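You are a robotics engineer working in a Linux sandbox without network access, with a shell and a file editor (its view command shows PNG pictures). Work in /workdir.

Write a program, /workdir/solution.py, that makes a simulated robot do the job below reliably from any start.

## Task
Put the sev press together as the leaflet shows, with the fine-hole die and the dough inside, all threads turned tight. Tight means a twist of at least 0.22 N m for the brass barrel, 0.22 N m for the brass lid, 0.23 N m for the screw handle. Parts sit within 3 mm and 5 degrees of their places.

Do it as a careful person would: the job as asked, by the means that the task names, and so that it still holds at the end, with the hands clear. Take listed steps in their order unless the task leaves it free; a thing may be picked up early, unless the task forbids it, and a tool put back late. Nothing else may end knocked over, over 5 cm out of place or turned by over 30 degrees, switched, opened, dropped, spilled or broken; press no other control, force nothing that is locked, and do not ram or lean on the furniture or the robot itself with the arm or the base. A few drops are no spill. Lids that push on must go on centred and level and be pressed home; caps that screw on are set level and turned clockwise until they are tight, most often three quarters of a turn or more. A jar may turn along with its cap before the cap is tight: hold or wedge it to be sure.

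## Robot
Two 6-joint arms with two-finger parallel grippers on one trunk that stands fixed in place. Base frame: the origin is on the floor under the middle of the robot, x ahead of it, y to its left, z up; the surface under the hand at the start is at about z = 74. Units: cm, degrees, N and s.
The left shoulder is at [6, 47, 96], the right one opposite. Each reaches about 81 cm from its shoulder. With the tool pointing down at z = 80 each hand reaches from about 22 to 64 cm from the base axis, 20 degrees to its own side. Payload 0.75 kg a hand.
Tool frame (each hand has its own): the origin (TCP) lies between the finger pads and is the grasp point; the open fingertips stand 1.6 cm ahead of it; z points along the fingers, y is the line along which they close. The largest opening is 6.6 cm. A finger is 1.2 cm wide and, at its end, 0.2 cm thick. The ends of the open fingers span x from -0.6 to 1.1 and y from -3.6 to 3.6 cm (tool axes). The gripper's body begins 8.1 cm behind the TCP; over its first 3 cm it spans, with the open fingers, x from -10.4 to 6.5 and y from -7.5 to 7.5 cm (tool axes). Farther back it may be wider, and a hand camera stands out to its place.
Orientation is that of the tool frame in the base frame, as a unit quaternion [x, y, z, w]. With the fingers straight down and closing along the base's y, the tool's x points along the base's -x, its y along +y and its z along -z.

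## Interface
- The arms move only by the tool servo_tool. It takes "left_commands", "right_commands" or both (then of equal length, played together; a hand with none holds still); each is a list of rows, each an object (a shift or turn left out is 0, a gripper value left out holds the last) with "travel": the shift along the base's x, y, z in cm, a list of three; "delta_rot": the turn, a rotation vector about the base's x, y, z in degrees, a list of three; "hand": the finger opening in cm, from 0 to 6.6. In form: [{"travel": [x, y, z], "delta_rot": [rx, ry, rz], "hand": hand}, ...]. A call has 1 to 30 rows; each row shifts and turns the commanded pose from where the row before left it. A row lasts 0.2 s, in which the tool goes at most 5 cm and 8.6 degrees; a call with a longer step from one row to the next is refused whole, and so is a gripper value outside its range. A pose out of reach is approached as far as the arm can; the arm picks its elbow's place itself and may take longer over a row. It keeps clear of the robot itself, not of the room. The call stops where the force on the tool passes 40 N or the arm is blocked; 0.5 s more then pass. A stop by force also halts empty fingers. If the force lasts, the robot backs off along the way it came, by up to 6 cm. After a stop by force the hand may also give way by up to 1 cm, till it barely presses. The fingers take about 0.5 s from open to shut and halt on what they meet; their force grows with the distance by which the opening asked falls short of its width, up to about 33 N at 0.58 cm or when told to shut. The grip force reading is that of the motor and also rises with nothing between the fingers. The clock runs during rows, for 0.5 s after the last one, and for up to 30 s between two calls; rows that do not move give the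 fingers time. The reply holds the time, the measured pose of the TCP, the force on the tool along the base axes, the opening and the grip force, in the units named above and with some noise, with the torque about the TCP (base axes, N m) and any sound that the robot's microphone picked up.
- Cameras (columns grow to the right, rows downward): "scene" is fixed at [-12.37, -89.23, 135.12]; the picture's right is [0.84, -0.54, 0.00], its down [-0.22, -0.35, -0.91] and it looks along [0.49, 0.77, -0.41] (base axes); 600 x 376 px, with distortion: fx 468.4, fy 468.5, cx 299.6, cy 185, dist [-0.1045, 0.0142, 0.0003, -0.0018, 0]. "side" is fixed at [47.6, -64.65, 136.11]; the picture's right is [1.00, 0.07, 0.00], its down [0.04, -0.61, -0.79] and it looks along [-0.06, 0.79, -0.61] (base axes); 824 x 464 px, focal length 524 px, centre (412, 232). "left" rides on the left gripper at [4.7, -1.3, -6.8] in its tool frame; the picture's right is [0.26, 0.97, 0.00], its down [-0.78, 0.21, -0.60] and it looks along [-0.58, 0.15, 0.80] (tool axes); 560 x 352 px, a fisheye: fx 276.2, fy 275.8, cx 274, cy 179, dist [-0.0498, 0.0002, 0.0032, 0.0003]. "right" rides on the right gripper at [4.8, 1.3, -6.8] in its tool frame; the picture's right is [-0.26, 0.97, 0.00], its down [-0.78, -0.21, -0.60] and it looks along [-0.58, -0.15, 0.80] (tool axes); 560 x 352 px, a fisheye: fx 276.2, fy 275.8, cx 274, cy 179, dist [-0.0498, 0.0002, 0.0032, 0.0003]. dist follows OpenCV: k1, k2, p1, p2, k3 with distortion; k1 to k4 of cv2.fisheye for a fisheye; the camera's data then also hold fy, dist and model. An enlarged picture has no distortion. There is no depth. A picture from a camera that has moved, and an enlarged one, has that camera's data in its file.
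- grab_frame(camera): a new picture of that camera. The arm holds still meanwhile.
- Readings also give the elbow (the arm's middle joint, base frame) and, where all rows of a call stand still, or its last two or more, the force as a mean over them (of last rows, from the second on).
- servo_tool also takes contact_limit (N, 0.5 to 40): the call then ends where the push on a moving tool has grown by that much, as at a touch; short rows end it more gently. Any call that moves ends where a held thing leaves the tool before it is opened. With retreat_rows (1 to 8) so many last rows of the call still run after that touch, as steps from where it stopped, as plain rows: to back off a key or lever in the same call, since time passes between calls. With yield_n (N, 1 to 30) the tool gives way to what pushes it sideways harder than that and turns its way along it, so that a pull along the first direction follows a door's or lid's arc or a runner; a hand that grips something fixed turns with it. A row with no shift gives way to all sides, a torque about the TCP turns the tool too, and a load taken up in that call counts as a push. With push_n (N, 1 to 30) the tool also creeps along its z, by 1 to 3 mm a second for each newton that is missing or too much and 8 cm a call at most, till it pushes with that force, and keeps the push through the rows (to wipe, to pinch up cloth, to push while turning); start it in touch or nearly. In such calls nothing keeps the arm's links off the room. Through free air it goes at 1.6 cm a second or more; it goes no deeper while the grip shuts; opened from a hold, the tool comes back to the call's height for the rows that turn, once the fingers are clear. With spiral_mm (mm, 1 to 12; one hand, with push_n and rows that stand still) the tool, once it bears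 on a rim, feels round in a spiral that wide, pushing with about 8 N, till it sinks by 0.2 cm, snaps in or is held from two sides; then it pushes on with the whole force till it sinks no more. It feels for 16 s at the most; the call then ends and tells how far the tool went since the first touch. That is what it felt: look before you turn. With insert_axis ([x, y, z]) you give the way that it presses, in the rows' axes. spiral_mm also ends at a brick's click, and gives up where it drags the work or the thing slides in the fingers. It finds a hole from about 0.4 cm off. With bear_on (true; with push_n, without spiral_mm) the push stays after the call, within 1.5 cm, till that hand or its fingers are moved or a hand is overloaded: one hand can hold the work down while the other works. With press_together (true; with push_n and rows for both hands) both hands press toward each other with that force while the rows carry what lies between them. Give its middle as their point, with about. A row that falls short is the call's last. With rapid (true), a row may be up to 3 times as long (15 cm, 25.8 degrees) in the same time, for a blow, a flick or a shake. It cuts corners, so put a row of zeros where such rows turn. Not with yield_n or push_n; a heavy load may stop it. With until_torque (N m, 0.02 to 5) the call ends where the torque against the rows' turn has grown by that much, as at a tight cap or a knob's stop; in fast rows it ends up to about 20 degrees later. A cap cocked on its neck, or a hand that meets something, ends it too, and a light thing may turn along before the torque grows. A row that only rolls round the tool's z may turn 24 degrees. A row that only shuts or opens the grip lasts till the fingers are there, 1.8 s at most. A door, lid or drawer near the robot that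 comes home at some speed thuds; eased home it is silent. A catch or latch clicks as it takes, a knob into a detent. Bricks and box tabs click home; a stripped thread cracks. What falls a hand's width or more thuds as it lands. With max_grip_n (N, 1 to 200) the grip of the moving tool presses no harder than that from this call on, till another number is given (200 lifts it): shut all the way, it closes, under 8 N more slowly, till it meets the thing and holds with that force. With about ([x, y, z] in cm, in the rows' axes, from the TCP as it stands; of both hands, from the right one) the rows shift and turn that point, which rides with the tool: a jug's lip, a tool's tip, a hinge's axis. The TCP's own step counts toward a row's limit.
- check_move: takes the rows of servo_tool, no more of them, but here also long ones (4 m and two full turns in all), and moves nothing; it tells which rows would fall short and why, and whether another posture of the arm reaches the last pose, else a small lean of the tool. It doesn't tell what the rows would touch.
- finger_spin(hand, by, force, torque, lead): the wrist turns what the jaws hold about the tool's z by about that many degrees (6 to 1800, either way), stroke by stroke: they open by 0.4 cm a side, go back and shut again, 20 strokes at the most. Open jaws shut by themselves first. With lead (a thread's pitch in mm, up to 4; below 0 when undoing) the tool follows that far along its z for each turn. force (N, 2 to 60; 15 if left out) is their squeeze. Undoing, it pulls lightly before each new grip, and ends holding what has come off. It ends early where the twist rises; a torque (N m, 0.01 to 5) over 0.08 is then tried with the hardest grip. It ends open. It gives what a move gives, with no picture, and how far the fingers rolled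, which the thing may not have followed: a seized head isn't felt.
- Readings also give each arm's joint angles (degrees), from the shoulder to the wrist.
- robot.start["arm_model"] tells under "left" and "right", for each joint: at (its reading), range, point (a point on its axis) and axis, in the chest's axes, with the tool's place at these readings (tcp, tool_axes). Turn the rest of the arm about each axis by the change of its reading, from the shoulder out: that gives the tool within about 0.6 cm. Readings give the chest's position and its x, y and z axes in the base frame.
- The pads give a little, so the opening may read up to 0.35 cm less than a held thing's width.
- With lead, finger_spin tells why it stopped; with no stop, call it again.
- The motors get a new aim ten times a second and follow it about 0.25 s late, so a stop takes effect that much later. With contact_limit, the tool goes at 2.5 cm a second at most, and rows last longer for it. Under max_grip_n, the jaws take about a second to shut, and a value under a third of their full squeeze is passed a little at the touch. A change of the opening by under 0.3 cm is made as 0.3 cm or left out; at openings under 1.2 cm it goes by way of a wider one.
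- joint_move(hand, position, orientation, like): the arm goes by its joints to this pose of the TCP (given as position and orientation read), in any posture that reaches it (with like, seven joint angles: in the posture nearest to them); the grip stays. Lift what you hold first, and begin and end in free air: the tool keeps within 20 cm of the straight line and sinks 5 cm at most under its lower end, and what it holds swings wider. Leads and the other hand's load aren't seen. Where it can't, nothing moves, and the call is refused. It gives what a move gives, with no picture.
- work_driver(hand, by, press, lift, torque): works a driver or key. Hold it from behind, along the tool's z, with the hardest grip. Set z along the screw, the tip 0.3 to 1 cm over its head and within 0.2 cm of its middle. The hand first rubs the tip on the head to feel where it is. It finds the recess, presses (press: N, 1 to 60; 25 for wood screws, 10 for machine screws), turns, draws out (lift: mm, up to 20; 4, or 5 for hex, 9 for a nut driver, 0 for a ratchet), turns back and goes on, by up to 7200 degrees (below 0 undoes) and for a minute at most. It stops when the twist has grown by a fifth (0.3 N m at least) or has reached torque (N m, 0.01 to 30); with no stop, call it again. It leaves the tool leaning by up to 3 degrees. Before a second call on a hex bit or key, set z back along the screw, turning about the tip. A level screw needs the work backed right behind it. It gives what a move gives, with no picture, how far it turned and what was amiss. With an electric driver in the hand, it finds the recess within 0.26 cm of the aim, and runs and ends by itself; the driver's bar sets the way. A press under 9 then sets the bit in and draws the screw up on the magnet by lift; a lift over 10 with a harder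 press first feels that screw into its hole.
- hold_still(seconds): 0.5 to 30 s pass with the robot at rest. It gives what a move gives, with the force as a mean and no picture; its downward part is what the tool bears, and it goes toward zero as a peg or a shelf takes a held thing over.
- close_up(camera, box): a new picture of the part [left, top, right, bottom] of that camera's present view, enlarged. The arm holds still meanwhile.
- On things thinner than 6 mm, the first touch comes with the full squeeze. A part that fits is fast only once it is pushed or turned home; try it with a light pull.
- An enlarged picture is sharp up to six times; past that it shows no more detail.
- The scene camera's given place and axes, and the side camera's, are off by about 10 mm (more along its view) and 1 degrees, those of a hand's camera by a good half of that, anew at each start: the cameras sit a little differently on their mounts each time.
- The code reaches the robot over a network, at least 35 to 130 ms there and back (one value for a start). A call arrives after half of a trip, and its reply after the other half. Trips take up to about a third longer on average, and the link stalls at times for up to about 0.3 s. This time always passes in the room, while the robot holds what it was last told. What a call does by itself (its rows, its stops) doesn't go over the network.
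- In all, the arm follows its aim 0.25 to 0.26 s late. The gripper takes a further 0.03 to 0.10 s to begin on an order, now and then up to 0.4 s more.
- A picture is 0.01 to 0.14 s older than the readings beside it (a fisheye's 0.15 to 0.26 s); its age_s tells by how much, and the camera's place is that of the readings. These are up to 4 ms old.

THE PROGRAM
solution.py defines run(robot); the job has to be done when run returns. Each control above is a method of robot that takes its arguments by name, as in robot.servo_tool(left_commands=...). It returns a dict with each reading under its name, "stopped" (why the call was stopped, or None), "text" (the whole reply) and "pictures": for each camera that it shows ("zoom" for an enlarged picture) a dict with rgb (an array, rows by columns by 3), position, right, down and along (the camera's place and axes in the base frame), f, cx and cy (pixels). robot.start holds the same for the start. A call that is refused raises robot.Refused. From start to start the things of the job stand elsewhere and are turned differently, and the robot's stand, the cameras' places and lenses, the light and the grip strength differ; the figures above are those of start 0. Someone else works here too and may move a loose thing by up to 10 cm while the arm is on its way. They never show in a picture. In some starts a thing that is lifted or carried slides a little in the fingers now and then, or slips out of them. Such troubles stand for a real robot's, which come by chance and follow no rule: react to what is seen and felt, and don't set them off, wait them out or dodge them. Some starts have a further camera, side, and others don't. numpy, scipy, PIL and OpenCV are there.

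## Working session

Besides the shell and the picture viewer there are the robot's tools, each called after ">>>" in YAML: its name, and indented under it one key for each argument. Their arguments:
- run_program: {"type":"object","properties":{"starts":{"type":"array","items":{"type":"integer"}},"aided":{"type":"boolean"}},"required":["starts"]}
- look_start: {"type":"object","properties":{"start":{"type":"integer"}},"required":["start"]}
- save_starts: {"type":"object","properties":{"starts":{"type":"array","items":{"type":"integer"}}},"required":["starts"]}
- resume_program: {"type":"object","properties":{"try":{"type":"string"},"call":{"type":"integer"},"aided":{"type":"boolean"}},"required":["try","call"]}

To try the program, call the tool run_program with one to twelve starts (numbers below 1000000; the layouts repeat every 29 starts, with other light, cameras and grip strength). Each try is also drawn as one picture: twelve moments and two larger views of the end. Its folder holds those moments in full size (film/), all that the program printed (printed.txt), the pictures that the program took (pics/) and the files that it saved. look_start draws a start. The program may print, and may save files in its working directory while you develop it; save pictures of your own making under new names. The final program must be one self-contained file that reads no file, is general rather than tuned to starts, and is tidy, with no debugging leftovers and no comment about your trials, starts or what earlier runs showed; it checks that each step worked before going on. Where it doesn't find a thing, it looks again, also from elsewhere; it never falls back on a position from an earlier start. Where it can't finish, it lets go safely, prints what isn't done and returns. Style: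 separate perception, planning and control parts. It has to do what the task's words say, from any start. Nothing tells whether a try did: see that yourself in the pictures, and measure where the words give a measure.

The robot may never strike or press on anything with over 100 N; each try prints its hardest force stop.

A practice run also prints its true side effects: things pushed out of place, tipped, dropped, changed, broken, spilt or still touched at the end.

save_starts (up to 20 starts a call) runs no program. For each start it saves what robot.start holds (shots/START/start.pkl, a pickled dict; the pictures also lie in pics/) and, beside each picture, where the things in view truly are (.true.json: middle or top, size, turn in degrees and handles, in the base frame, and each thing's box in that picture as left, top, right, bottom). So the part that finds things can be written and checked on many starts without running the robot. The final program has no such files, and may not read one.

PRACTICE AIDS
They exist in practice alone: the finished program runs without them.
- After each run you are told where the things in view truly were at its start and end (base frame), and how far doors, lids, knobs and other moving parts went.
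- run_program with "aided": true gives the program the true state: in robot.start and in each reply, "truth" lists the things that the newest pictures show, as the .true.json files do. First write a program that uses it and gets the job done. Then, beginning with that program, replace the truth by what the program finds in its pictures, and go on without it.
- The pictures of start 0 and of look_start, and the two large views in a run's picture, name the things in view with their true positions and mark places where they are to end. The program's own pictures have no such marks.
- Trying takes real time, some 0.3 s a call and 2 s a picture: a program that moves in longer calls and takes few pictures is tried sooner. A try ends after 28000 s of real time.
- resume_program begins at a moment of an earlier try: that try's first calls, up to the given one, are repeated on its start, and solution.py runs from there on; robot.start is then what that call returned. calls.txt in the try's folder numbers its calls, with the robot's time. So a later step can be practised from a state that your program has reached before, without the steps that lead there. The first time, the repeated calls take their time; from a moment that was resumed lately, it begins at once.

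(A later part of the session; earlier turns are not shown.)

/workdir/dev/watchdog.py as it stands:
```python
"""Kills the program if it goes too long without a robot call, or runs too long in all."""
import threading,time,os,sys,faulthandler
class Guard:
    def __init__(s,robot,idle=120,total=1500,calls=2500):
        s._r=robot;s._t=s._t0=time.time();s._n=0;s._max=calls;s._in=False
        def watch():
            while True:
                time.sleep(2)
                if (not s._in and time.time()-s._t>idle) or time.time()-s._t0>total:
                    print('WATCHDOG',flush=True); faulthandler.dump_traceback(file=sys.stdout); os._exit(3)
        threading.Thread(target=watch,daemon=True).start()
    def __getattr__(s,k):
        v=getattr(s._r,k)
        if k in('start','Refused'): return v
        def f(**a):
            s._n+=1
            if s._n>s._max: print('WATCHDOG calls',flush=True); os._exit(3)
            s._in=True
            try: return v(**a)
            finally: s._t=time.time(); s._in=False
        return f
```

```bash
cd /workdir; cat src/e_scene.py
```

```text
from d_vision import *  # DEV

# ======================================================================================
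# Perception, part 2: finding the things, and keeping track of where they are.
# ======================================================================================

CELL = 0.5
FLAT = ('stand', 'die board', 'barrel board')
VIEW_SPREAD = [0.06] * 3 + [0.12] * 3


def square(centre, half):
    """A grid of points on the table."""
    steps = [np.arange(-round(h / CELL), round(h / CELL) + 1) * CELL for h in np.broadcast_to(half, 2)]
    return np.stack(np.meshgrid(*steps, indexing='ij'), -1) + np.asarray(centre)[:2]


class Evidence:
    """How many of the views show each stuff at the points of some levels over the ground."""

    def __init__(self, views, ground, floor, levels):
        self.ground, self.floor, self.levels = ground, floor, levels
        points = np.stack([np.dstack([ground, floor + level]) for level in levels]).astype(np.float32)
        votes = np.zeros((len(STUFFS) + 1,) + points.shape[:-1], np.float32)
        for view in views:
            rays = points - view.eye.pose[:3, 3]
            distance = np.linalg.norm(rays, axis=-1)
            weight = (30 / np.maximum(distance, 25)) ** 2 * (rays[..., 2] < -0.4 * distance)
            stuff = sample(view.stuffs, view.project(points), cv2.INTER_NEAREST)[..., 0]
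            for index in range(1, len(votes)):
                votes[index] += weight * (stuff == index)
        self.seen = votes.sum(0)
        self.share = dict(zip(STUFFS, votes[1:] / (self.seen + 0.1)))

    def match(self, kind, rest):
        """How well the thing, resting so, explains the stuffs if it stands at each point of the ground."""
        reach = np.linalg.norm(carry(rest, kind.shape.corners)[:, :2], axis=1).max()
        ground = square((0, 0), reach + 1)
        tops = np.nan_to_num(kind.shape.heights(rest, ground), nan=-9)
        bottom = np.fmin.reduce(kind.shape.heights(rest, ground, -1))
        stuff = np.array([solid.stuff for solid in kind.shape.solids])[tops.argmax(0)]
        bodies = [ndimage.binary_fill_holes((tops.max(0) > level - 0.35) & (bottom < level + 0.35)) for level in self.levels]
        rings = [ndimage.binary_dilation(body, iterations=3) & ~body for body in bodies]
        stuff = stuff[tuple(ndimage.distance_transform_edt(tops.max(0) < -8, return_distances=False, return_indices=True))]
        score = np.zeros(self.floor.shape, np.float32)
        for level, (body, ring) in enumerate(zip(bodies, rings)):
            for name in set(stuff[body]):
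                kernel = (stuff == name) * (body / np.sum(bodies) - 0.8 * ring / np.sum(rings))
                score += cv2.filter2D(self.share[name][level], -1, kernel.astype(np.float32), borderType=cv2.BORDER_CONSTANT)
        return score

    def candidates(self, kind, count, yaws=None):
        """The likeliest resting poses of a thing, with their scores."""
        found = []
        for rest, period in kind.rests:
            turns = yaws if yaws is not None else np.arange(0, max(period, 1), 12)
            scores = np.array([self.match(kind, upright((0, 0, 0), yaw) @ rest) for yaw in turns])
            best = scores.max(0)
            peaks = np.argwhere((best == ndimage.maximum_filter(best, 9)) & (best > 0.15))
            for i, j in sorted(peaks, key=lambda peak: -best[tuple(peak)])[:count]:
                place = upright((*self.ground[i, j], self.floor[i, j]), turns[scores[:, i, j].argmax()])
                found.append((float(best[i, j]), place, rest, period))
        return sorted(found, key=lambda one: -one[0])[:count]


def best_views(views, point, count):
    """The views that show the point most closely."""
    near = point + np.array([(0, 0, 0), (2, 0, 0), (-2, 0, 0), (0, 2, 0), (0, -2, 0)])
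    worth = [view.shows(view.project(near)).mean() / norm(view.eye.pose[:3, 3] - point) for view in views]
    return [views[i] for i in np.argsort(worth)[::-1][:count] if worth[i] > 1 / 90]


def right_stuff(views, shape, place, in_front):
    """The share of the thing's top that shows in its own stuff."""
    corners = carry(place, shape.corners)
    ground = square(corners.mean(0), np.ptp(corners, axis=0)[:2] / 2).reshape(-1, 2)
    tops = np.nan_to_num(shape.heights(place, ground), nan=0)
    on = tops.max(0) > 0
    points = np.c_[ground, tops.max(0)][on]
    wanted = np.array([STUFFS.index(solid.stuff) + 1 for solid in shape.solids])[tops.argmax(0)[on]]
    right = seen = 0
    for view in views:
        stuff = sample(view.stuffs, view.project(points), cv2.INTER_NEAREST)[:, 0]
        for other, estimate in in_front:
            back = inverse(estimate.pose)
            stuff[other.hides(carry(back, view.eye.pose[:3, 3]), carry(back, points), 1.0)] = 0
        right, seen = right + (stuff == wanted).sum(), seen + (stuff > 0).sum()
    return right / max(seen, 0.2 * len(points))


def perforation(views, place):
    """How speckled the outer part of a die's floor is against its middle: high for fine holes, low for a star."""
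    steps = np.arange(-2.0, 2.01, 0.04)
    grid = np.stack(np.meshgrid(steps, steps), -1)
    radius = np.linalg.norm(grid, axis=-1)
    floor = carry(place, np.dstack([grid, np.full(radius.shape, 0.2)]))
    outer = inner = 1e-9
    for view in views:
        eye, uv = carry(inverse(place), view.eye.pose[:3, 3]), view.project(floor)
        clear = view.shows(uv) & (np.linalg.norm(grid + (eye[:2] - grid) * 1.2 / (eye[2] - 0.2), axis=-1) < 2.1)
        light = np.log(sample(view.rgb, uv).astype(np.float32) + 10)
        blobs = [cv2.GaussianBlur(light, (0, 0), fine) - cv2.GaussianBlur(light, (0, 0), 2.5 * fine) for fine in (2, 6)]
        ring, middle = clear & (radius > 1.1) & (radius < 1.75), clear & (radius < 0.9)
        if ring.sum() > 800 and middle.sum() > 1000:
            outer += np.median(np.linalg.norm(blobs[0], axis=-1)[ring])
            inner += np.linalg.norm(blobs[1], axis=-1)[middle].mean()
    return outer / inner


class Scene:
    """Where the things are. Parts that sit in the press are kept as poses in the stand's frame."""

    def __init__(self):
        self.things = {}
        self.seated = {}
        self.scores = {}  # DEV

    def place(self, name):
        return self.things['stand'].pose @ self.seated[name] if name in self.seated else self.things[name].pose

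    def shapes(self, but=()):
        """The shape and pose of all that is known."""
        return [(KINDS[name].shape, self.place(name)) for name in (*self.things, *self.seated) if name not in but]

    def press(self):
        """The stand and all that sits in it, as one shape."""
        return Shape(*STAND.solids, *(Moved(solid, place) for name, place in self.seated.items() for solid in KINDS[name].shape.solids))

    def near(self, point, but=(), reach=16.0):
        """The things that may hide what is at this point."""
        return [(shape, Estimate(place)) for shape, place in self.shapes((*but, 'leaflet'))
                if norm((place[:3, 3] - point)[:2]) < reach + np.abs(shape.corners[:, :2]).max() - 6]

    def floor(self, ground):
        """The height of the table, or of the flat thing on it."""
        floor = np.full(ground.shape[:-1], TABLE)
        for name in FLAT:
            if name in self.things:
                floor[np.isfinite(KINDS[name].shape.heights(self.place(name), ground)[0])] = TABLE + 1
        return floor

    def on_table(self, points):
        """Whether these points lie safely on the table, which reaches at least some way past the boards."""
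        corners = np.vstack([carry(self.place(name), KINDS[name].shape.corners) for name in FLAT if name in self.things])
        return bool(((points > corners.min(0)[:2] - 5) & (points < corners.max(0)[:2] + 5)).all())

    def refine(self, name, place, views, spread, reach=8.0):
        """Fit a guess at a thing to the views. Gives its estimate and how well that agrees with them."""
        kind = KINDS[name]
        estimate = Estimate(place, spread, kind.middle)
        in_front = self.near(estimate.centre, [name])
        sights = [Sight(view, kind.shape, estimate, in_front) for view in views]
        if not sights:
            return estimate, 0.0
        fit(sights, reach)
        return estimate, agreement(sights) * min(1.0, right_stuff(views, kind.shape, estimate.pose, in_front) / 0.7)

    def calibrate(self, views, around):
        """Learn the arms' errors from views of the stand, then find the boards and refine on all three."""
        seen = []
        for view in views:
            ground = square(around, 20)
            found = Evidence([view], ground, np.full(ground.shape[:2], TABLE), (0.9,)).candidates(KINDS['stand'], 1)
            if found and found[0][0] > 0.35:
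                place, eye = found[0][1], view.eye.pose
                view.eye = Estimate(eye, [1.5] * 3 + [3.5] * 3, carry(inverse(eye), place[:3, 3]))
                sight = Sight(view, STAND, Estimate(place))
                fit([sight], 16)
                if agreement([sight]) > 0.5:
                    seen.append((view, place))
        if any(sum(view.calibration is calibration for view, _ in seen) < 3 for calibration in {v.calibration for v in views}):
            return False
        stand = self.things['stand'] = Estimate(seen[0][1], [5, 5, 0.02, 0.02, 0.02, 10])
        for view, place in seen:
            half_turn = upright((0, 0, 0), 180 * (place[:3, 0] @ stand.pose[:3, 0] < 0))
            view.eye = Estimate(stand.pose @ half_turn @ inverse(place) @ view.eye.pose, VIEW_SPREAD)
        fit([Sight(view, STAND, stand) for view, _ in seen], 3, calibrate=True)
        for view in views:
            view.eye = Estimate(view.calibration.camera(view.reading), VIEW_SPREAD)
        self.find_furniture(views)
        in_front = [(KINDS[name].shape, self.things[name]) for name in FLAT if name in self.things]
        fit([Sight(view, shape, estimate, in_front) for view in views for shape, estimate in in_front], 8, calibrate=True)
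        for view in views:
            view.eye = Estimate(view.eye.pose)
        return True

    def find_furniture(self, views):
        stand = self.place('stand')[:3, 3]
        for name, offset, levels in (('die board', (0, 25, 0), (0.9,)), ('barrel board', (0, -25, 0), (0.9,)),
                                     ('leaflet', (20, 0, 0), (1, 3, 6, 9))):
            ground = square(stand + offset, (32, 36))
            evidence = Evidence(views, ground, np.full(ground.shape[:2], TABLE), levels)
            best = 0.3
            for _, place, rest, _ in evidence.candidates(KINDS[name], 3, np.arange(-110, -69, 4)):
                if norm((place[:3, 3] - stand - offset)[:2]) < 16:
                    estimate, score = self.refine(name, place @ rest, views, [3, 3, 0.02, 0.02, 0.02, 5], 16)
                    if score > best:
                        best, self.things[name] = score, estimate

    def find(self, names, views, centre, half):
        """Search the views for these loose things. Those that are found are noted; gives their names."""
        for name in names:
            self.things.pop(name, None)
        ground = square(centre, half)
        evidence = Evidence(views, ground, self.floor(ground), (0.4, 1.2, 2.2, 3.4, 5.0))
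        guesses = []
        for name in names:
            for _, place, rest, period in evidence.candidates(KINDS[name], 6):
                near = best_views(views, place[:3, 3] + 1.5 * Z, 6)
                for flip in (0, 180) if name == 'barrel' and period else (0,):
                    guess = place @ upright((0, 0, 0), flip) @ rest
                    estimate, score = self.refine(name, guess, near, [0.7, 0.7, 0.5, 8, 8, 8], 10)
                    guesses.append((score, name, estimate, near))
        dies = []
        for score, name, estimate, near in sorted(guesses, key=lambda guess: -guess[0]):
            if name in self.things or score < 0.15 or self._overlaps(name, estimate.pose, dies):
                continue
            spread = [1, 1, 0.7, 12, 12, 15]
            estimate, score = self.polish(name, estimate.pose, near, spread, 12, flips=name == 'barrel')
            if score < 0.38:
                continue
            if KINDS[name] is KINDS['die']:
                dies.append(estimate.pose)
                name = 'die' if perforation(near, estimate.pose) > 0.24 else 'star die'
                if name in self.things or name in self.seated:
                    continue
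            self.things[name] = self.settled(name, estimate, near)
            self.scores[name] = score  # DEV
        return [name for name in names if name in self.things]

    def _overlaps(self, name, place, others):
        middle = carry(place, KINDS[name].middle)
        known = [carry(self.place(n), KINDS[n].middle) for n in self.things if n not in (*FLAT, 'leaflet')]
        return any(norm((middle - point)[:2]) < 3.0 for point in known + [other[:3, 3] for other in others])

    def polish(self, name, place, views, spread, tries, flips=False):
        """Refine from several guesses, since the edges of shiny brass have many false fits."""
        chance = np.random.default_rng(0)
        best, top = self.refine(name, place, views, spread)
        for attempt in range(tries):
            nudge = chance.normal(size=6) * spread * 0.6
            guess = shifted(turned(best.pose, nudge[3:], best.centre), nudge[:3])
            if flips and attempt % 3 == 2:
                guess = turned(best.pose, 180 * Z + nudge[3:] / 3, best.centre)
            estimate, score = self.refine(name, guess, views, spread)
            if score > top:
                best, top = estimate, score
        return best, top

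    def settled(self, name, estimate, views):
        """A thing that stands about upright on level ground stands quite upright on it."""
        place, shape = estimate.pose, KINDS[name].shape
        ground = square(place[:3, 3], 9)
        under = np.fmin.reduce(shape.heights(upright(place[:3, 3] * [1, 1, 0], bearing(place[:3, 0])), ground, -1)) < 0.1
        floor = self.floor(ground)[under]
        level = np.median(floor)
        if angle(place[:3, 2], Z) > 9 or np.mean(floor == level) < 0.9 or floor.max() > level or abs(place[2, 3] - level) > 0.5:
            return estimate
        guess = upright((*place[:2, 3], level), bearing(place[:3, 0]))
        return self.refine(name, guess, views, [0.3, 0.3, 0.05, 0.1, 0.1, 3], 4)[0]

    def check(self, name, view):
        """Bring a loose thing's place up to date from a close view. Tells whether it is still about there."""
        guess = self.place(name)
        estimate, score = self.polish(name, guess, [view], [0.4, 0.4, 0.2, 5, 5, 5], 6)
        self.scores[name] = score  # DEV
        if score < 0.38:
            return False
        self.things[name] = self.settled(name, estimate, [view])
        return True

    def sight_press(self, view, held=None, reach=6.0):
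        """Bring the stand's place up to date from a view. Tells whether the press is seen where it should be."""
        stand = Estimate(self.place('stand'), [0.3, 0.3, 0.08, 0.15, 0.15, 1.5], 8 * Z)
        stand.guess = upright((*stand.pose[:2, 3], TABLE), bearing(stand.pose[:3, 0]))
        sight = Sight(view, self.press(), stand, [held] if held else [])
        fit([sight], reach)
        self.scores['stand'] = agreement([sight])  # DEV
        if agreement([sight]) < 0.33:
            return False
        self.things['stand'] = stand
        return True

    def find_press(self, views):
        """Find the stand again, whether or not it has been moved. Tells whether it was found."""
        before, press = self.place('stand'), self.press()
        ground = square(before[:3, 3], 22)
        found = Evidence(views, ground, np.full(ground.shape[:2], TABLE), (0.9,)).candidates(KINDS['stand'], 3)
        best, top = None, 0.4
        for guess in [before] + [place for _, place, _, _ in found]:
            stand = Estimate(guess @ upright((0, 0, 0), 180 * (guess[:3, 0] @ before[:3, 0] < 0)), [1.5, 1.5, 0.08, 0.15, 0.15, 8])
            sights = [Sight(view, press, stand) for view in views]
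            fit(sights, 16)
            if agreement(sights) > top:
                best, top = stand, agreement(sights)
        if best:
            self.things['stand'] = best
        return bool(best)

    def sight_seated(self, name, view):
        """Where a part that was left in the press stands, in the stand's frame; None if it isn't seen there."""
        self.sight_press(view)
        yaws = range(0, 180, 10) if name == 'handle' else (0,)
        fixed, plain = max((self.refine(name, self.place(name) @ upright((0, 0, 0), yaw), [view], [0.05] * 3 + [0.3, 0.3, len(yaws) / 3])
                            for yaw in yaws), key=lambda one: one[1])
        free, score = self.polish(name, fixed.pose, [view], [0.4, 0.4, 0.5, 5, 5, 2], 16)
        self.scores[name] = (round(plain, 2), round(score, 2))  # DEV
        if score < 0.3:
            return None
        return inverse(self.place('stand')) @ (fixed if plain > score - 0.03 else free).pose

    def dough_inside(self, view):
        """Whether the barrel's mouth shows dough at the height where its top should be."""
        grid = square((0, 0), 1.5).reshape(-1, 2)
        top = carry(self.place('dough'), np.c_[grid, np.full(len(grid), 5.6)])
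        back = inverse(self.place('barrel'))
        top = top[~BARREL.hides(carry(back, view.eye.pose[:3, 3]), carry(back, top))]
        stuff = sample(view.stuffs, view.project(top), cv2.INTER_NEAREST)
        self.scores['dough'] = (len(top), int((stuff == STUFFS.index('dough') + 1).sum()), int((stuff > 0).sum()))  # DEV
        return (stuff == STUFFS.index('dough') + 1).sum() > max(3, 0.4 * (stuff > 0).sum())

    def sight_held(self, name, view, in_hand, pinch):
        """Where a held part sits in the hand, or None if that can't be seen.
        Between the pads it can slide, swing about their line, and spin about its own axis."""
        kind, tool, chance = KINDS[name], view.tool, np.random.default_rng(0)

        def attempt(guess, scatter, reach):
            spin = np.r_[0, 0, 0, guess[:3, 2]]
            spread = np.diag(np.square([0.25, 0.08, 0.25, 1.5, 5, 1.5])) + 6 ** 2 * np.outer(spin, spin)
            held = Estimate(tool @ guess, spread, carry(inverse(guess), pinch), tool[:3, :3])
            held.step(scatter * chance.multivariate_normal(np.zeros(6), held.covariance))
            sight = Sight(view, kind.shape, held)
            fit([sight], reach)
            return agreement([sight]) - 0.004 * held.offset @ held.weight @ held.offset, inverse(tool) @ held.pose

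        found = [attempt(in_hand, min(count, 1), (8, 16)[count % 2]) for count in range(24)]
        if max(score for score, _ in found) < 0.42:
            swung = [attempt(turned(in_hand, swing * Y, pinch), 2, 16) for swing in np.linspace(-100, 100, 100)]
            _, rough = max(swung + found, key=lambda one: one[0])
            found += [(score - 0.06, place) for score, place in (attempt(rough, 1, 12) for _ in range(12))]
        score, place = max(found, key=lambda one: one[0])
        self.scores['held'] = score  # DEV
        return place if score > 0.22 else None
```

```bash
cd /workdir; cat src/g_control.py dev/devjob.py dev/devkit.py dev/offv.py
```

```text
from f_plan import *  # DEV

# ======================================================================================
# Control: one arm, moved along paths of true joint angles.
# ======================================================================================

DEAD_BAND = np.array([0.22, 0.55, 0.38, 0.08, 0.06, 0.22])   # degrees by which a moving joint trails its aim
STIFFNESS = np.array([0.7, 1.8, 2.2, 0.4, 0.7, 0.18])        # N m per degree


def steps_between(poses):
    """The shifts and the rotation vectors from each pose to the next."""
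    turns = poses[1:, :3, :3] @ np.swapaxes(poses[:-1, :3, :3], 1, 2)
    return np.diff(poses[:, :3, 3], axis=0), Rotation.from_matrix(turns).as_rotvec(degrees=True)


class Arm:
    def __init__(self, robot, side):
        self.robot, self.side = robot, side
        self.chain = Chain(robot.start, side)
        self.emptied = False
        self._read(robot.start)
        mount = inverse(self.chain.forward(self.reading)) @ camera_pose(robot.start['pictures'][side])
        self.calibration = Calibration(self.chain, mount)
        self.aim, self.way = self.chain.forward(self.reading), np.zeros(6)
        self._note_sag()

    def _match(self, tool, turn_noise):
        """Refine the coarse joint readings by the reading of the tool's pose."""
        have = self.chain.forward(self.reading)
        noise = np.array([0.005] * 3 + [turn_noise] * 3)
        miss = np.r_[tool[:3, 3] - have[:3, 3], turn_vector(tool @ inverse(have))] / noise
        rows = self.chain.jacobian(self.reading, have[:3, 3]) / noise[:, None]
        self.reading = self.reading + np.linalg.solve(rows.T @ rows + np.eye(6) / 0.05 ** 2, rows.T @ miss)

    def _read(self, reply):
        side = self.side
        self.reading = np.array(reply[side + '_joint angles'], float)[JOINTS]
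        self._match(pose(reply[side + '_position'], Rotation.from_quat(reply[side + '_orientation']).as_matrix()), 0.05)
        self.opening = float(reply[side + '_opening'])
        self.force, self.torque = np.array(reply[side + '_contact_force']), np.array(reply[side + '_torque'])
        self.stopped = reply.get('stopped') or ''
        self.bound = 'torque' in self.stopped
        self.emptied |= 'left the tool' in self.stopped

    @property
    def q(self):
        return self.reading + self.calibration.offset[:6]

    @property
    def tool(self):
        return self.chain.forward(self.q)

    def look(self):
        picture = self.robot.grab_frame(camera=self.side)['pictures'][self.side]
        self._match(camera_pose(picture) @ inverse(self.calibration.mount), 0.01)
        return View(picture, self.calibration, self.reading.copy(), self.opening)

    def send(self, aims, rest=1, hand=None, **options):
        """Take the command through these poses, one a row. Tells whether all rows ran."""
        marks = [self.aim]
        for aim in aims:
            start = marks[-1]
            shift, spin = aim[:3, 3] - start[:3, 3], turn_vector(aim @ inverse(start))
            parts = int(max(norm(shift) / 4.8, norm(spin) / 8.4)) + 1
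            marks += [pose(start[:3, 3] + s * shift, turn(s * spin) @ start[:3, :3]) for s in np.arange(1, parts + 1) / parts]
        marks += [marks[-1]] * rest
        rows = [{'travel': shift.round(5).tolist(), 'delta_rot': spin.round(5).tolist()}
                for shift, spin in zip(*steps_between(np.array(marks)))]
        if hand is not None:
            rows[0]['hand'] = float(hand)
        for first in range(0, len(rows), 30):
            self._read(self.robot.servo_tool(**{self.side + '_commands': rows[first:first + 30]}, **options))
            self.aim = marks[min(first + 30, len(rows))]
            if self.stopped:
                self.aim, self.goal, self.way = self.chain.forward(self.reading), self.q, np.zeros(6)
                self.sag = np.zeros(3), np.eye(3)
                return False
        return True

    def _aim_for(self, q):
        plain, (shift, spin) = self.chain.forward(q - self.calibration.offset[:6]), self.sag
        return pose(plain[:3, 3] + shift, plain[:3, :3] @ spin)

    def _note_sag(self):
        """In free air: how far the tool rests off its command, beyond what friction explains."""
        plain = self.chain.forward(self.reading + DEAD_BAND * self.way)
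        self.sag, self.goal = (self.aim[:3, 3] - plain[:3, 3], plain[:3, :3].T @ self.aim[:3, :3]), self.q

    def _lead(self, goals, push=None):
        """The aims that bring the joints to these true angles. In free air, it goes by how far they trail now;
        in touch, by how far they trailed before, and adds what makes the push (a force and its point in the tool)."""
        if push is None:
            self._note_sag()
        aims, turned_at = [], self.goal
        for goal in goals:
            moved = np.abs(goal - turned_at) > 0.06
            self.way = np.where(moved, np.sign(goal - turned_at), self.way)
            turned_at = np.where(moved, goal, turned_at)
            aims.append(self._aim_for(goal + DEAD_BAND * self.way + (0 if push is None else self._bend(goal, *push))))
        self.goal = goals[-1]
        return aims

    def _bend(self, q, force, point):
        """How far the joints give under a force at a point of the tool."""
        lever = np.degrees(self.chain.jacobian(q, carry(self.chain.forward(q), point))[:3]) / 100
        return np.asarray(force) @ lever / STIFFNESS

    def follow(self, path, pace=1.0, push=None, **options):
        """Go along a path of joint angles, easing in and out. A pace of 1 is 17 cm or 35 degrees a second."""
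        path = np.vstack([self.q if push is None else self.goal, path])
        shift, spin = steps_between(self.chain.forward(path))
        spans = np.maximum(np.linalg.norm(shift, axis=1) / 3.4, np.linalg.norm(spin, axis=1) / 7.0) / pace
        times = np.r_[0, np.cumsum(spans + 1e-6)]
        pieces = int(times[-1] / 23) + 1
        for piece in range(pieces):
            count = int(times[-1] / pieces) + 2
            speed = np.minimum(1, np.minimum(np.arange(count) + 1, count - np.arange(count)) / 2)
            at = (piece + np.cumsum(speed) / speed.sum()) * times[-1] / pieces
            goals = np.stack([np.interp(at, times, joint) for joint in path.T], 1)
            if not self.send(self._lead(goals, push), **options):
                return False
        return True

    def glide(self, goal, pace=0.4, **options):
        """Go straight to a pose."""
        path = straight(self.chain, self.tool, goal)
        return path is not None and self.follow(path, pace, **options)

    def bear(self, tools, push, **options):
        """Aim at these poses, one a row, while touching something."""
        path = self.chain.solve(np.array(tools))
        return bool(np.isfinite(path).all()) and self.send(self._lead(path, push), **options)

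    def relax(self):
        """Take all strain off what the hand touches."""
        self.way, self.goal = np.zeros(6), self.q
        return self.send([self._aim_for(self.q)], rest=0)

    def settle(self, goal, point=(0, 0, 0), within=0.1):
        """Work against the joints' friction till the point of the tool stands where it does at the goal pose.
        A joint that moves at all lands a little off, so only those move that are worth it."""
        target, scale = carry(goal, point), 1 / np.array([within, within, 0.2, 0.9, 0.9, 0.9])
        for _ in range(7):
            here = carry(self.tool, point)
            miss = np.r_[target - here, turn_vector(goal @ inverse(self.tool))] * scale
            rows = self.chain.jacobian(self.q, here) * scale[:, None]
            best, least = None, min(0.8 * miss @ miss, miss @ miss - 0.5)
            for moved in itertools.product((0, 1), repeat=6):
                change = np.linalg.solve((rows * moved).T @ (rows * moved) + 0.1 * np.eye(6), (rows * moved).T @ miss)
                scatter = DEAD_BAND * np.where(change * self.way > 0, 0.25, 0.4) * moved
                left = np.sum((miss - rows @ change) ** 2) + np.sum((rows * scatter) ** 2)
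                if left < least:
                    best, least = change, left
            if best is None or not self.send(self._lead([self.q + best]), rest=0):
                break
        self._note_sag()
        return norm((target - carry(self.tool, point))[:2])

    def grip(self, opening, force=200):
        self.emptied = False
        return self.send([self.aim], rest=0, hand=opening, max_grip_n=force)
"""dev harness round the Job: truth notes, checkpoints"""
from devkit import *
from h_task import *
from common import overlay
from PIL import Image
import glob,os
N={'stand':'press stand','die board':'die board','barrel board':'barrel board','dish':'catch dish','yoke':'brass yoke','die':'fine-hole die','barrel':'brass barrel','dough':'dough roll','piston':'brass piston','lid':'brass lid','handle':'screw handle','star die':'star die'}
def fmt(v): return f'{v:.2f}' if isinstance(v,(float,np.floating)) else str(v)
def attach(job,robot,pics=True):
    for a in job.arms.values(): a.robot=robot
    def rel(name):
        t,S=robot.T.get(N[name]),robot.T.get('press stand')
        if not t or not S: return None
        return np.array(t['centre'])-[*S['centre'][:2],74],t
    def note(tag,name=None,grasp=None,view=None,**k):
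        views=k.pop('views',None)
        if views:
            pickle.dump(([(v.calibration is job.arms['left'].calibration,v.reading,v.rgb,v.focal,v.middle,v.dist) for v in views],{h:a.calibration for h,a in job.arms.items()},job.scene,dict(robot.T)),open(f'views{robot._n:04d}.pkl','wb'))
        sc=job.scene; o=f'{robot._n} {tag} '+' '.join(f'{a}={fmt(b)}' for a,b in k.items())
        name=name or (grasp.name if grasp else None)
        if name:
            p=grasp.pose if grasp else sc.place(name); r=rel(name); H=np.ptp(KINDS[name].shape.corners[:,2])
            mine=carry(p,H/2*Z)-sc.place('stand')[:3,3]; o+=f' {name} at {mine} tilt {angle(p[:3,2],Z):.1f}'
            if r and view is not None:
                o+=f" | err {mine-r[0]} truetilt {r[1]['tilt']}"
                if name in('yoke','handle'): o+=f" yawerr {wrap(bearing(p[:3,0])-bearing(sc.place('stand')[:3,0])-r[1]['yaw']+robot.T['press stand']['yaw'],180):.1f}"
            if grasp and tag=='held':
                d=grasp.place@grasp.hold.tool; o+=f' inhand {carry(d,grasp.hold.pinch)-grasp.hold.pinch} {turn_vector(d)}'
            if view is not None and pics and tag not in('held','screwed'):
                S=[Sight(view,KINDS[name].shape,Estimate(p))]
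                if tag!='check' and 'stand' in sc.things: S.append(Sight(view,sc.press(),Estimate(sc.place('stand')),[(KINDS[name].shape,Estimate(p))]))
                Image.fromarray(overlay(view,S,2)).save(f'ov{robot._n:04d}_{tag}_{name}.jpg',quality=90)
        print(o,file=robot.log,flush=True)
    job.note=note; job.rel=rel
def save(job,robot,tag):
    keep=(job.note,job.rel); job.note=job.rel=None
    for a in job.arms.values(): a.robot=None
    pickle.dump((job,robot._n,robot.T),open(f'ck_{tag}.pkl','wb')); print('CK',tag,'call',robot._n,'t',robot.now,file=robot.log,flush=True)
    for a in job.arms.values(): a.robot=robot
    job.note,job.rel=keep
def load(robot,run,tag):
    job,n,T=pickle.load(open(f'/workdir/runs/{run}/ck_{tag}.pkl','rb')); robot._n=n; T.update(robot.T); robot.T.update(T); attach(job,robot)
    for a in job.arms.values():
        if a.aim.shape==(6,): a.aim=a.chain.forward(a.aim); a._note_sag()
    return job
def true_rel(job,robot,arm,name):
    arm.look(); r=job.rel(name); print('   TRUE',name,r[0],'tilt',r[1]['tilt'],'yaw',r[1]['yaw'],'z',r[1]['foot_top_z'],'stand',robot.T['press stand']['centre'],robot.T['press stand']['yaw'],flush=True)

def found_report(job,robot):
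    sc=job.scene; out=[]
    for n in (*PARTS,'star die','die board','barrel board','leaflet'):
        if n not in sc.things: out.append(f'{n}:MISSING'); continue
        if n not in PARTS or N[n] not in robot.T: continue
        p=sc.place(n); r,t=job.rel(n); e=carry(p,np.ptp(KINDS[n].shape.corners[:,2])/2*Z)-sc.place('stand')[:3,3]-r
        out.append(f"{n[:3]}:{sc.scores[n]:.2f}/{norm(e):.1f}/{angle(p[:3,2],Z)-t['tilt']:.0f}")
    print('FOUND',*out,file=robot.log,flush=True)
def full(robot,resume=None,total=4000,upto=None):
    """the whole job with checkpoints and a short summary"""
    import builtins,traceback,h_task
    robot=Spy(robot,total=total,calls=5000)
    def pr(*a,**k): builtins.print(robot._n,*a,flush=True); builtins.print(robot._n,'PRINT',*a,file=robot.log,flush=True)
    h_task.print=pr
    job=load(robot,*resume) if resume else Job(robot); attach(job,robot)
    cls=type(job); inst,surv=cls.install,cls.survey
    def install(self,name):
        if name in self.done: return
        save(self,robot,name)
        if name==upto: raise GiveUp('upto')
        inst(self,name)
    def survey(self):
        if 'stand' not in self.scene.things: surv(self); found_report(self,robot)
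    cls.install,cls.survey=install,survey
    if resume:
        sr=cls.search; cls.search=lambda self,name: None if name in self.done else sr(self,name)
    try: job.run()
    except Exception: traceback.print_exc(file=sys.stdout)
import sys,pickle,time
sys.path.insert(0,'/workdir/src'); sys.path.insert(0,'/workdir/dev')
from watchdog import Guard
import numpy as np
np.set_printoptions(precision=2,suppress=True,linewidth=170)
class Spy(Guard):
    """Guard + prints odd reply text + keeps the truth."""
    def __init__(s,robot,**k):
        Guard.__init__(s,robot,**k); s.T={}; s._note(robot.start); s.now=0; s.log=open('log.txt','w')
    def _note(s,r):
        for t in r.get('truth',[]) or []: s.T[t['name']]=t
        s.now=r.get('time',getattr(s,'__dict__').get('now',0))
    def __getattr__(s,k):
        f=Guard.__getattr__(s,k)
        if k in('start','Refused'): return f
        def g(**a):
            r=f(**a); s._note(r)
            if k not in('grab_frame','close_up'):
                ls=[l for l in r['text'].split('\n') if l and not l.startswith(('time','left_','right_','chest')) and 'joints allow' not in l]
                if ls: print('   TEXT',s._n,ls,file=s.log,flush=True)
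            return r
        return g
from common import *
from devjob import *
def ck(run,tag):
    return pickle.load(open(f'/workdir/runs/{run}/ck_{tag}.pkl','rb'))[0]
def views(job,run,opening={}):
    V=[]
    for f in sorted(glob.glob(f'/workdir/runs/{run}/pics/*.png'),key=lambda f:int(os.path.basename(f).split('_')[0])):
        h=f[:-4].split('_')[-1]
        if h not in job.arms: continue
        p=loadpic(f); c=job.arms[h].calibration; q=c.chain.solve(camera_pose(p)@inverse(c.mount))
        v=View(p,c,q,opening.get(h,6.6)); v.side=h; v.file=f; V.append(v)
    return V
```

```bash
cd /workdir; cat src/d_vision.py src/c_models.py
```

```text
from c_models import *  # DEV

# ======================================================================================
# Perception, part 1: pictures, and fitting the things' edges to them.
# ======================================================================================

EDGE_SLACK = 2.5

# Each stuff's hues, as a line in (log red/green, log green/blue) from the table's hue, and their scatter.
HUES = {'table': ((-0.03, 0.0), (0.0, 0.02), 0.035), 'grey': ((0.07, -0.04), (0.17, 0.03), 0.035),
        'wood': ((0.22, 0.21), (0.35, 0.39), 0.04), 'dough': ((0.1, 0.33), (0.26, 0.54), 0.04),
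        'brass': ((0.27, 0.7), (0.55, 2.2), 0.075), 'red': ((0.45, 0.02), (1.1, 0.1), 0.06),
        'brown': ((0.5, 0.27), (0.75, 0.45), 0.055)}
STUFFS = list(HUES)


def camera_pose(picture):
    axes = np.array([picture['right'], picture['down'], picture['along']]).T
    return pose(picture['position'], Rotation.from_matrix(axes).as_matrix())


def sample(image, uv, how=cv2.INTER_LINEAR):
    """The image's values at pixel positions of any array shape; the last axis holds the channels."""
    flat = uv.reshape(-1, 2).astype(np.float32)
    count = len(flat)
    if not count:
        return np.zeros(uv.shape[:-1] + (image.shape[2] if image.ndim == 3 else 1,), np.float32)
    flat = np.vstack([flat, np.zeros((-count % 1024, 2), np.float32)]).reshape(-1, 1024, 2)
    values = cv2.remap(image, flat, None, how)
    return values.reshape(flat.shape[0] * 1024, -1)[:count].reshape(*uv.shape[:-1], -1)


class Estimate:
    """A pose with its uncertainty: shifts of its pivot and turns about that, in base axes."""

    def __init__(self, guess, spread=None, pivot=(0, 0, 0), axes=None):
        self.pose, self.guess, self.pivot = guess.copy(), guess.copy(), np.array(pivot, float)
        self.weight = self.covariance = None
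        if spread is not None:
            spread = np.asarray(spread, float)
            self.covariance = np.diag(spread ** 2) if spread.ndim == 1 else spread
            if axes is not None:
                frame = np.kron(np.eye(2), axes)
                self.covariance = frame @ self.covariance @ frame.T
            self.weight = np.linalg.inv(self.covariance)

    @property
    def centre(self):
        return carry(self.pose, self.pivot)

    @property
    def offset(self):
        return np.r_[self.centre - carry(self.guess, self.pivot), turn_vector(self.pose[:3, :3] @ self.guess[:3, :3].T)]

    def step(self, change):
        self.pose = shifted(turned(self.pose, change[3:], self.centre), change[:3])


class Calibration:
    """What an arm's readings miss: an offset of each joint, and of the hand camera on its mount."""

    def __init__(self, chain, mount):
        self.chain, self.mount = chain, mount
        self.offset = np.zeros(12)
        self.weight = np.diag(1 / np.array([1.2, 0.6, 0.7, 2.5, 2.5, 2.5, 0.5, 0.5, 0.9, 0.4, 0.4, 0.3]) ** 2)
        self.covariance = np.linalg.inv(self.weight)

    def step(self, change):
        self.offset = self.offset + change

    def camera(self, reading):
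        return self.chain.forward(reading + self.offset[:6]) @ self.mount @ pose(self.offset[6:9], turn(self.offset[9:]))

    def gradient(self, reading):
        """The camera's shift and turn per unit of each offset."""
        camera = self.camera(reading)
        return np.c_[self.chain.jacobian(reading + self.offset[:6], camera[:3, 3]), np.kron(np.eye(2), camera[:3, :3])]


class View:
    """A hand camera's picture with its fisheye lens. eye is the estimate of where the camera truly was."""

    def __init__(self, picture, calibration, reading, opening=6.6):
        self.rgb = np.asarray(picture['rgb'])
        self.height, self.width = self.rgb.shape[:2]
        self.calibration, self.reading = calibration, reading
        self.eye = Estimate(calibration.camera(reading))
        self.focal = np.array([picture['f'], picture['fy']], float)
        self.middle = np.array([picture['cx'], picture['cy']], float)
        self.dist = np.asarray(picture['dist'], float)
        self.usable, self.lit = self._masks(opening)
        self._slopes = {}

    def _masks(self, opening):
        """Where the picture is clear of the hand's own fingers and of the lens's rim; and where it is not dark."""
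        fingers = np.zeros(self.rgb.shape[:2], np.uint8)
        sections = [(z, *finger_section(z)) for z in np.linspace(1.6, -6.4, 11)]
        for side, pair in itertools.product((-1, 1), zip(sections, sections[1:])):
            corners = [(x, side * (opening / 2 + y), z) for z, left, right, thick in pair for x in (left, right) for y in (0.2, thick)]
            outline = self.pixels(carry(inverse(self.eye.pose) @ self.tool, corners))
            cv2.fillConvexPoly(fingers, cv2.convexHull(outline.astype(np.int32)), 1)
        smooth = cv2.GaussianBlur(self.rgb, (0, 0), 1.5).astype(int)
        dark = (smooth.max(2) < 85 + 80 * fingers) & (smooth.max(2) - smooth.min(2) < 18 + 6 * fingers)
        dark = cv2.morphologyEx(dark.astype(np.uint8), cv2.MORPH_OPEN, np.ones((7, 7), np.uint8))
        rows, columns = np.indices(fingers.shape)
        rim = np.hypot(columns - self.middle[0], rows - self.middle[1]) > 0.95 * self.focal[0]
        blind = dark * (cv2.dilate(fingers, np.ones((31, 31), np.uint8)) | rim)
        return [np.pad(1 - cv2.dilate(mask, np.ones((9, 9), np.uint8))[2:-2, 2:-2], 2) for mask in (blind, dark)]

    def stuffs(self):
        """For each pixel, 1 + the index of the stuff that it shows; 0 where it is dark or a finger is in the way."""
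        light = np.log(cv2.GaussianBlur(self.rgb, (0, 0), 0.8).astype(np.float32) + 6)
        hue = light[..., :2] - light[..., 1:]
        table, some = np.array([-0.05, 0.05]), hue[::4, ::4][self.lit[::4, ::4] > 0]
        for width in (0.06, 0.05, 0.04, 0.03):
            weight = np.exp(-0.5 * ((some - table) ** 2).sum(1) / width ** 2) * (some[:, 0] < 0.02)
            table = (weight @ some + 20 * table) / (weight.sum() + 20)
        misses = []
        for start, end, scatter in HUES.values():
            along, off = np.subtract(end, start, dtype=np.float32), hue - (table + start).astype(np.float32)
            share = np.clip(off @ along / (along @ along), 0, 1)
            misses.append(np.linalg.norm(off - share[..., None] * along, axis=-1) / scatter)
        return (np.argmin(misses, 0) + 1).astype(np.uint8) * self.lit

    @property
    def tool(self):
        return self.calibration.chain.forward(self.reading + self.calibration.offset[:6])

    def pixels(self, points):
        """Where points of the camera's frame show."""
        x, y, z = points[..., 0], points[..., 1], points[..., 2]
        r = np.hypot(x, y) + 1e-9
        a = np.minimum(np.arctan2(r, z), 1.5)
        k, s = self.dist, a * a
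        scale = a * (1 + s * (k[0] + s * (k[1] + s * (k[2] + s * k[3])))) / r
        return np.stack([x * scale, y * scale], -1) * self.focal + self.middle

    def project(self, points):
        """Where points of the base frame show."""
        return self.pixels(carry(inverse(self.eye.pose), points))

    def shows(self, uv):
        return sample(self.usable, np.clip(uv, -9, 9999))[..., 0] > 0

    def slope(self, uv, normals, blur):
        """The change of colour per pixel across the normals."""
        if blur not in self._slopes:
            smooth = cv2.GaussianBlur(np.sqrt(self.rgb.astype(np.float32)), (0, 0), blur)
            self._slopes[blur] = [cv2.Sobel(smooth, cv2.CV_32F, *order, scale=blur / 8) for order in ((1, 0), (0, 1))]
        du, dv = self._slopes[blur]
        return np.linalg.norm(sample(du, uv) * normals[..., :1] + sample(dv, uv) * normals[..., 1:], axis=-1)


class Sight:
    """One thing in one view; in_front lists the (shape, estimate) pairs that may hide it."""

    def __init__(self, view, shape, estimate, in_front=()):
        self.view, self.shape, self.estimate, self.in_front = view, shape, estimate, in_front
        self.points = np.zeros((0, 3))
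        self.agreement = 0.0

    def trace(self, spacing=4.0):
        """Choose points on the edges that should show, about so many pixels apart."""
        view, place = self.view, self.estimate.pose
        eye = view.eye.pose[:3, 3]
        step = float(np.clip(spacing * norm(self.estimate.centre - eye) / view.focal[0], 0.1, 1.0))
        points, tangents = self.shape.edges(carry(inverse(place), eye), step)
        world = carry(place, points)
        uv = view.project(world)
        keep = view.shows(uv)
        for shape, other in self.in_front:
            if other is not self.estimate and keep.any():
                back = inverse(other.pose)
                keep[keep] = ~shape.hides(carry(back, eye), carry(back, world[keep]))
        self.points, self.uv = points[keep], uv[keep]
        along = unit(view.project(carry(place, self.points + 0.01 * tangents[keep])) - self.uv)
        self.normals = np.c_[-along[:, 1], along[:, 0]]

    def search(self, reach):
        """Find the picture's strongest edges within reach of each point, across its own edge."""
        self.trace()
        blur = 0.8 if reach < 10 else 1.5
        offsets = np.arange(-reach, reach + 0.1, 0.5 if reach < 10 else 1.0)
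        uv = self.uv[:, None] + offsets[:, None] * self.normals[:, None]
        slope = self.view.slope(uv, self.normals[:, None], blur)
        before, here, after = slope[:, :-2], slope[:, 1:-1], slope[:, 2:]
        peaks = np.where((here > before) & (here >= after) & self.view.shows(uv[:, 1:-1]), here, 0)
        where = offsets[1:-1] + 0.5 * (offsets[1] - offsets[0]) * (after - before) / np.maximum(2 * here - before - after, 1e-6)
        best = np.argsort(-peaks, axis=1)[:, :5]
        strength = np.take_along_axis(peaks, best, 1) ** 2
        self.strength = strength / (strength + 0.25 ** 2)
        self.found = np.where(strength > 0, np.take_along_axis(where, best, 1), 0)

    def pull(self, blur):
        """For each point: its miss in pixels, its weight, and the miss's gradient in the base frame."""
        view = self.view
        world = carry(self.estimate.pose, self.points)
        local = carry(inverse(view.eye.pose), world)
        uv = view.pixels(local)
        gradient = np.stack([((view.pixels(local + 0.01 * e) - uv) * self.normals).sum(1) for e in np.eye(3)], 1) * 100
        misses = self.found - ((uv - self.uv) * self.normals).sum(1, keepdims=True)
        chance = self.strength * np.exp(-0.5 * (misses / blur) ** 2)
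        total = chance.sum(1)
        self.agreement = float(chance.max(1).mean()) if len(total) else 0.0
        miss = (chance * misses).sum(1) / np.maximum(total, 1e-9)
        return world, miss, total / (total + 0.15), gradient @ view.eye.pose[:3, :3].T


def fit(sights, reach=8.0, calibrate=False):
    """Move the uncertain estimates of things and cameras till the things' edges lie on the pictures' edges.
    With calibrate, each camera is tied to its arm's calibration, which is fitted as well."""
    views = list(dict.fromkeys(sight.view for sight in sights))
    free = [sight.estimate for sight in sights] + [view.eye for view in views]
    free += [view.calibration for view in views if calibrate]
    spans, size = {}, 0
    for estimate in free:
        if estimate.weight is not None and estimate not in spans:
            spans[estimate] = np.arange(size, size + len(estimate.weight))
            size += len(estimate.weight)
    ties = {view.eye: view for view in views if calibrate}
    for stage in [reach / 2 ** i for i in range(4) if reach / 2 ** i > 4] + [4.0, 3.0]:
        for sight in sights:
            sight.search(stage)
        for blur in np.geomspace(stage / 2, max(stage / 5, 0.8), 5):
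            matrix, vector = np.zeros((size, size)), np.zeros(size)
            for estimate, span in spans.items():
                rows = np.eye(len(span))
                if estimate in ties:
                    calibration, reading = ties[estimate].calibration, ties[estimate].reading
                    estimate.guess = calibration.camera(reading)
                    rows, span = np.c_[rows, -calibration.gradient(reading)], np.r_[span, spans[calibration]]
                matrix[np.ix_(span, span)] += rows.T @ estimate.weight @ rows
                vector[span] -= rows.T @ estimate.weight @ estimate.offset
            for sight in sights:
                world, miss, weight, gradient = sight.pull(blur)
                moved = [(e, sign) for e, sign in ((sight.estimate, 1), (sight.view.eye, -1)) if e in spans]
                if moved:
                    rows = np.hstack([sign * np.c_[gradient, np.radians(np.cross(world - e.centre, gradient))]
                                      for e, sign in moved])
                    span = np.concatenate([spans[e] for e, _ in moved])
                    weight = weight / (EDGE_SLACK * blur) ** 2
                    matrix[np.ix_(span, span)] += rows.T @ (rows * weight[:, None])
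                    vector[span] += rows.T @ (miss * weight)
            change = np.linalg.solve(matrix, vector)
            for estimate, span in spans.items():
                estimate.step(change[span])
    covariance = np.linalg.inv(matrix)
    for estimate, span in spans.items():
        estimate.covariance = covariance[np.ix_(span, span)]


def agreement(sights):
    """The share of the sights' edge points that lie on an edge of their picture."""
    counts = np.array([len(sight.points) for sight in sights])
    return float(counts @ [sight.agreement for sight in sights] / max(counts.sum(), 30))
from b_kinematics import *  # DEV

# ======================================================================================
# The things of the job. Each has its origin in the middle of its foot and z upward.
# ======================================================================================

TABLE = 74.0
PIN_X = 7.75
BAR_Z = 6.9
SOCKET = pose((0, -9.5, 0))


def _post(x):
    return Moved(Lathe([(0.88, 1.0), (0.88, 4.45), (0.37, 4.45), (0.37, 6.1), (0.2, 6.4), (0, 6.4)], [1], 'grey'), pose(x * X))


def _hole(x):
    return Moved(Lathe([(0.43, 1.0), (0.44, 1.0)], [0]), pose(x * X))


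STAND = Shape(Block((-9.45, -6.2, 0.05), (9.45, 6.2, 0.95), 'red'),
              Lathe([(4.35, 1.0), (4.35, 1.4), (4.1, 1.4), (4.1, 1.0)], [1], 'grey'),
              _post(-PIN_X), _post(PIN_X))
DISH = Shape(Lathe([(0, 0), (4.0, 0), (4.0, 0.7), (5.52, 1.17), (5.9, 2.7), (5.7, 2.7), (5.35, 1.25), (4.05, 0.85),
                    (3.9, 0.2), (0, 0.2)], [3, 4, 5, 7], 'grey'))
YOKE = Shape(Lathe([(2.0, 0), (3.6, 0), (3.6, 1.2), (2.72, 1.2), (2.72, 2.4), (2.53, 2.4), (2.53, 1.85), (2.0, 1.85),
                    (2.0, 0)], [0, 1, 2, 3, 4, 7]),
             Block((3.4, -1.07, 0), (8.95, 1.07, 1.0)), Block((-8.95, -1.07, 0), (-3.4, 1.07, 1.0)),
             _hole(-PIN_X), _hole(PIN_X))
DIE = Shape(Lathe([(0, 0), (2.48, 0), (2.48, 1.4), (2.3, 1.35), (2.3, 0.2), (0, 0.2)], [1, 2, 3]))
BARREL = Shape(Lathe([(2.9, 0), (3.17, 0), (3.17, 1.2), (2.74, 1.2), (2.74, 8.6), (2.56, 8.6), (2.56, 1.2), (2.85, 1.0),
                      (2.9, 0)], [0, 1, 2, 3, 4, 5]))
DOUGH = Shape(Lathe([(0, 0), (1.5, 0), (1.92, 0.18), (2.1, 0.6), (2.1, 5.0), (1.92, 5.42), (1.5, 5.6), (0, 5.6)], [],
                    'dough'))
PISTON = Shape(Lathe([(0, 0), (2.48, 0), (2.48, 0.8), (0.69, 0.8), (0.69, 3.15), (0.5, 3.35), (0, 3.35)], [1, 2, 3, 5]))
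LID = Shape(Lathe([(2.85, 0), (3.17, 0), (3.17, 1.35), (1.47, 1.35), (1.47, 4.0), (0.69, 4.0), (0.5, 3.8), (0.5, 1.0),
                   (2.85, 1.0), (2.85, 0)], [1, 2, 3, 4, 6]))
HANDLE = Shape(Lathe([(0, 0), (0.3, 0), (0.45, 0.2), (0.45, 6.0)], [1], 'grey'),
               Lathe([(0, 6.0), (1.2, 6.0), (1.2, 7.58), (1.0, 7.8), (0, 7.8)], [1, 2, 3]),
               Moved(Lathe([(0, -5), (0.46, -5), (0.65, -4.77), (0.65, 4.77), (0.46, 5), (0, 5)], [1, 4], 'brown'),
                     pose(BAR_Z * Z, turn(90 * Y))))
DIE_BOARD = Shape(Block((-11, -15, 0), (11, 15, 1), 'wood'))
BARREL_BOARD = Shape(Block((-9.5, -13, 0), (9.5, 13, 1), 'wood'),
                     Moved(Lathe([(1.4, 1.0), (1.4, 4.2), (0.7, 4.2), (0.55, 4.0), (0.55, 1.0)], [1, 3], 'wood'), SOCKET))
LEAFLET = Shape(Block((-21, 0, 0), (21, 0.3, 30), 'grey'))
PLATFORM = Shape(Block((0, -70, TABLE), (16.5, 70, 86), 'grey'))   # the robot's own, with the room that it keeps

STANDING = np.eye(4)


def _lying(height, middle, slope=0.0):
    """A thing on its side, with its axis along x and the point `middle` of that axis at this height."""
    return pose(height * Z, turn((90 + slope) * Y) @ turn(90 * Z)) @ pose(-middle * Z)


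class Kind:
    """A sort of thing: its shape, the height of its middle, and the ways in which it comes to rest.
    A rest is a pose over a point of the table and the angle after which it looks the same (0: round)."""

    def __init__(self, shape, middle, rests):
        self.shape, self.middle, self.rests = shape, middle * Z, rests


KINDS = {
    'stand': Kind(STAND, 0.5, [(STANDING, 180)]),
    'die board': Kind(DIE_BOARD, 0.5, [(STANDING, 180)]),
    'barrel board': Kind(BARREL_BOARD, 0.5, [(STANDING, 360)]),
    'leaflet': Kind(LEAFLET, 0, [(pose(0.35 * Z, turn(-30 * X)), 360)]),
    'dish': Kind(DISH, 1.4, [(STANDING, 0)]),
    'yoke': Kind(YOKE, 1.0, [(STANDING, 180)]),
    'die': Kind(DIE, 0.7, [(STANDING, 0)]),
    'barrel': Kind(BARREL, 4.3, [(STANDING, 0), (_lying(3.0, 4.3, 3.3), 360)]),
    'dough': Kind(DOUGH, 2.8, [(STANDING, 0), (_lying(2.1, 2.8), 180)]),
    'piston': Kind(PISTON, 1.0, [(STANDING, 0)]),
    'lid': Kind(LID, 1.5, [(STANDING, 0)]),
    'handle': Kind(HANDLE, 5.5, [(_lying(1.05, 5.5, -7), 360)]),
}
KINDS['star die'] = KINDS['die']


def finger_section(z):
    """A finger's span along the tool's x, and its thickness, at this z of the tool."""
    return [np.interp(z, (-7, -3.5, 0, 1.6), ends) for ends in ((-2.9, -2.6, -0.85, -0.4), (2.9, 2.7, 1.3, 0.9), (2.8, 2.5, 0.75, 0.25))]
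```

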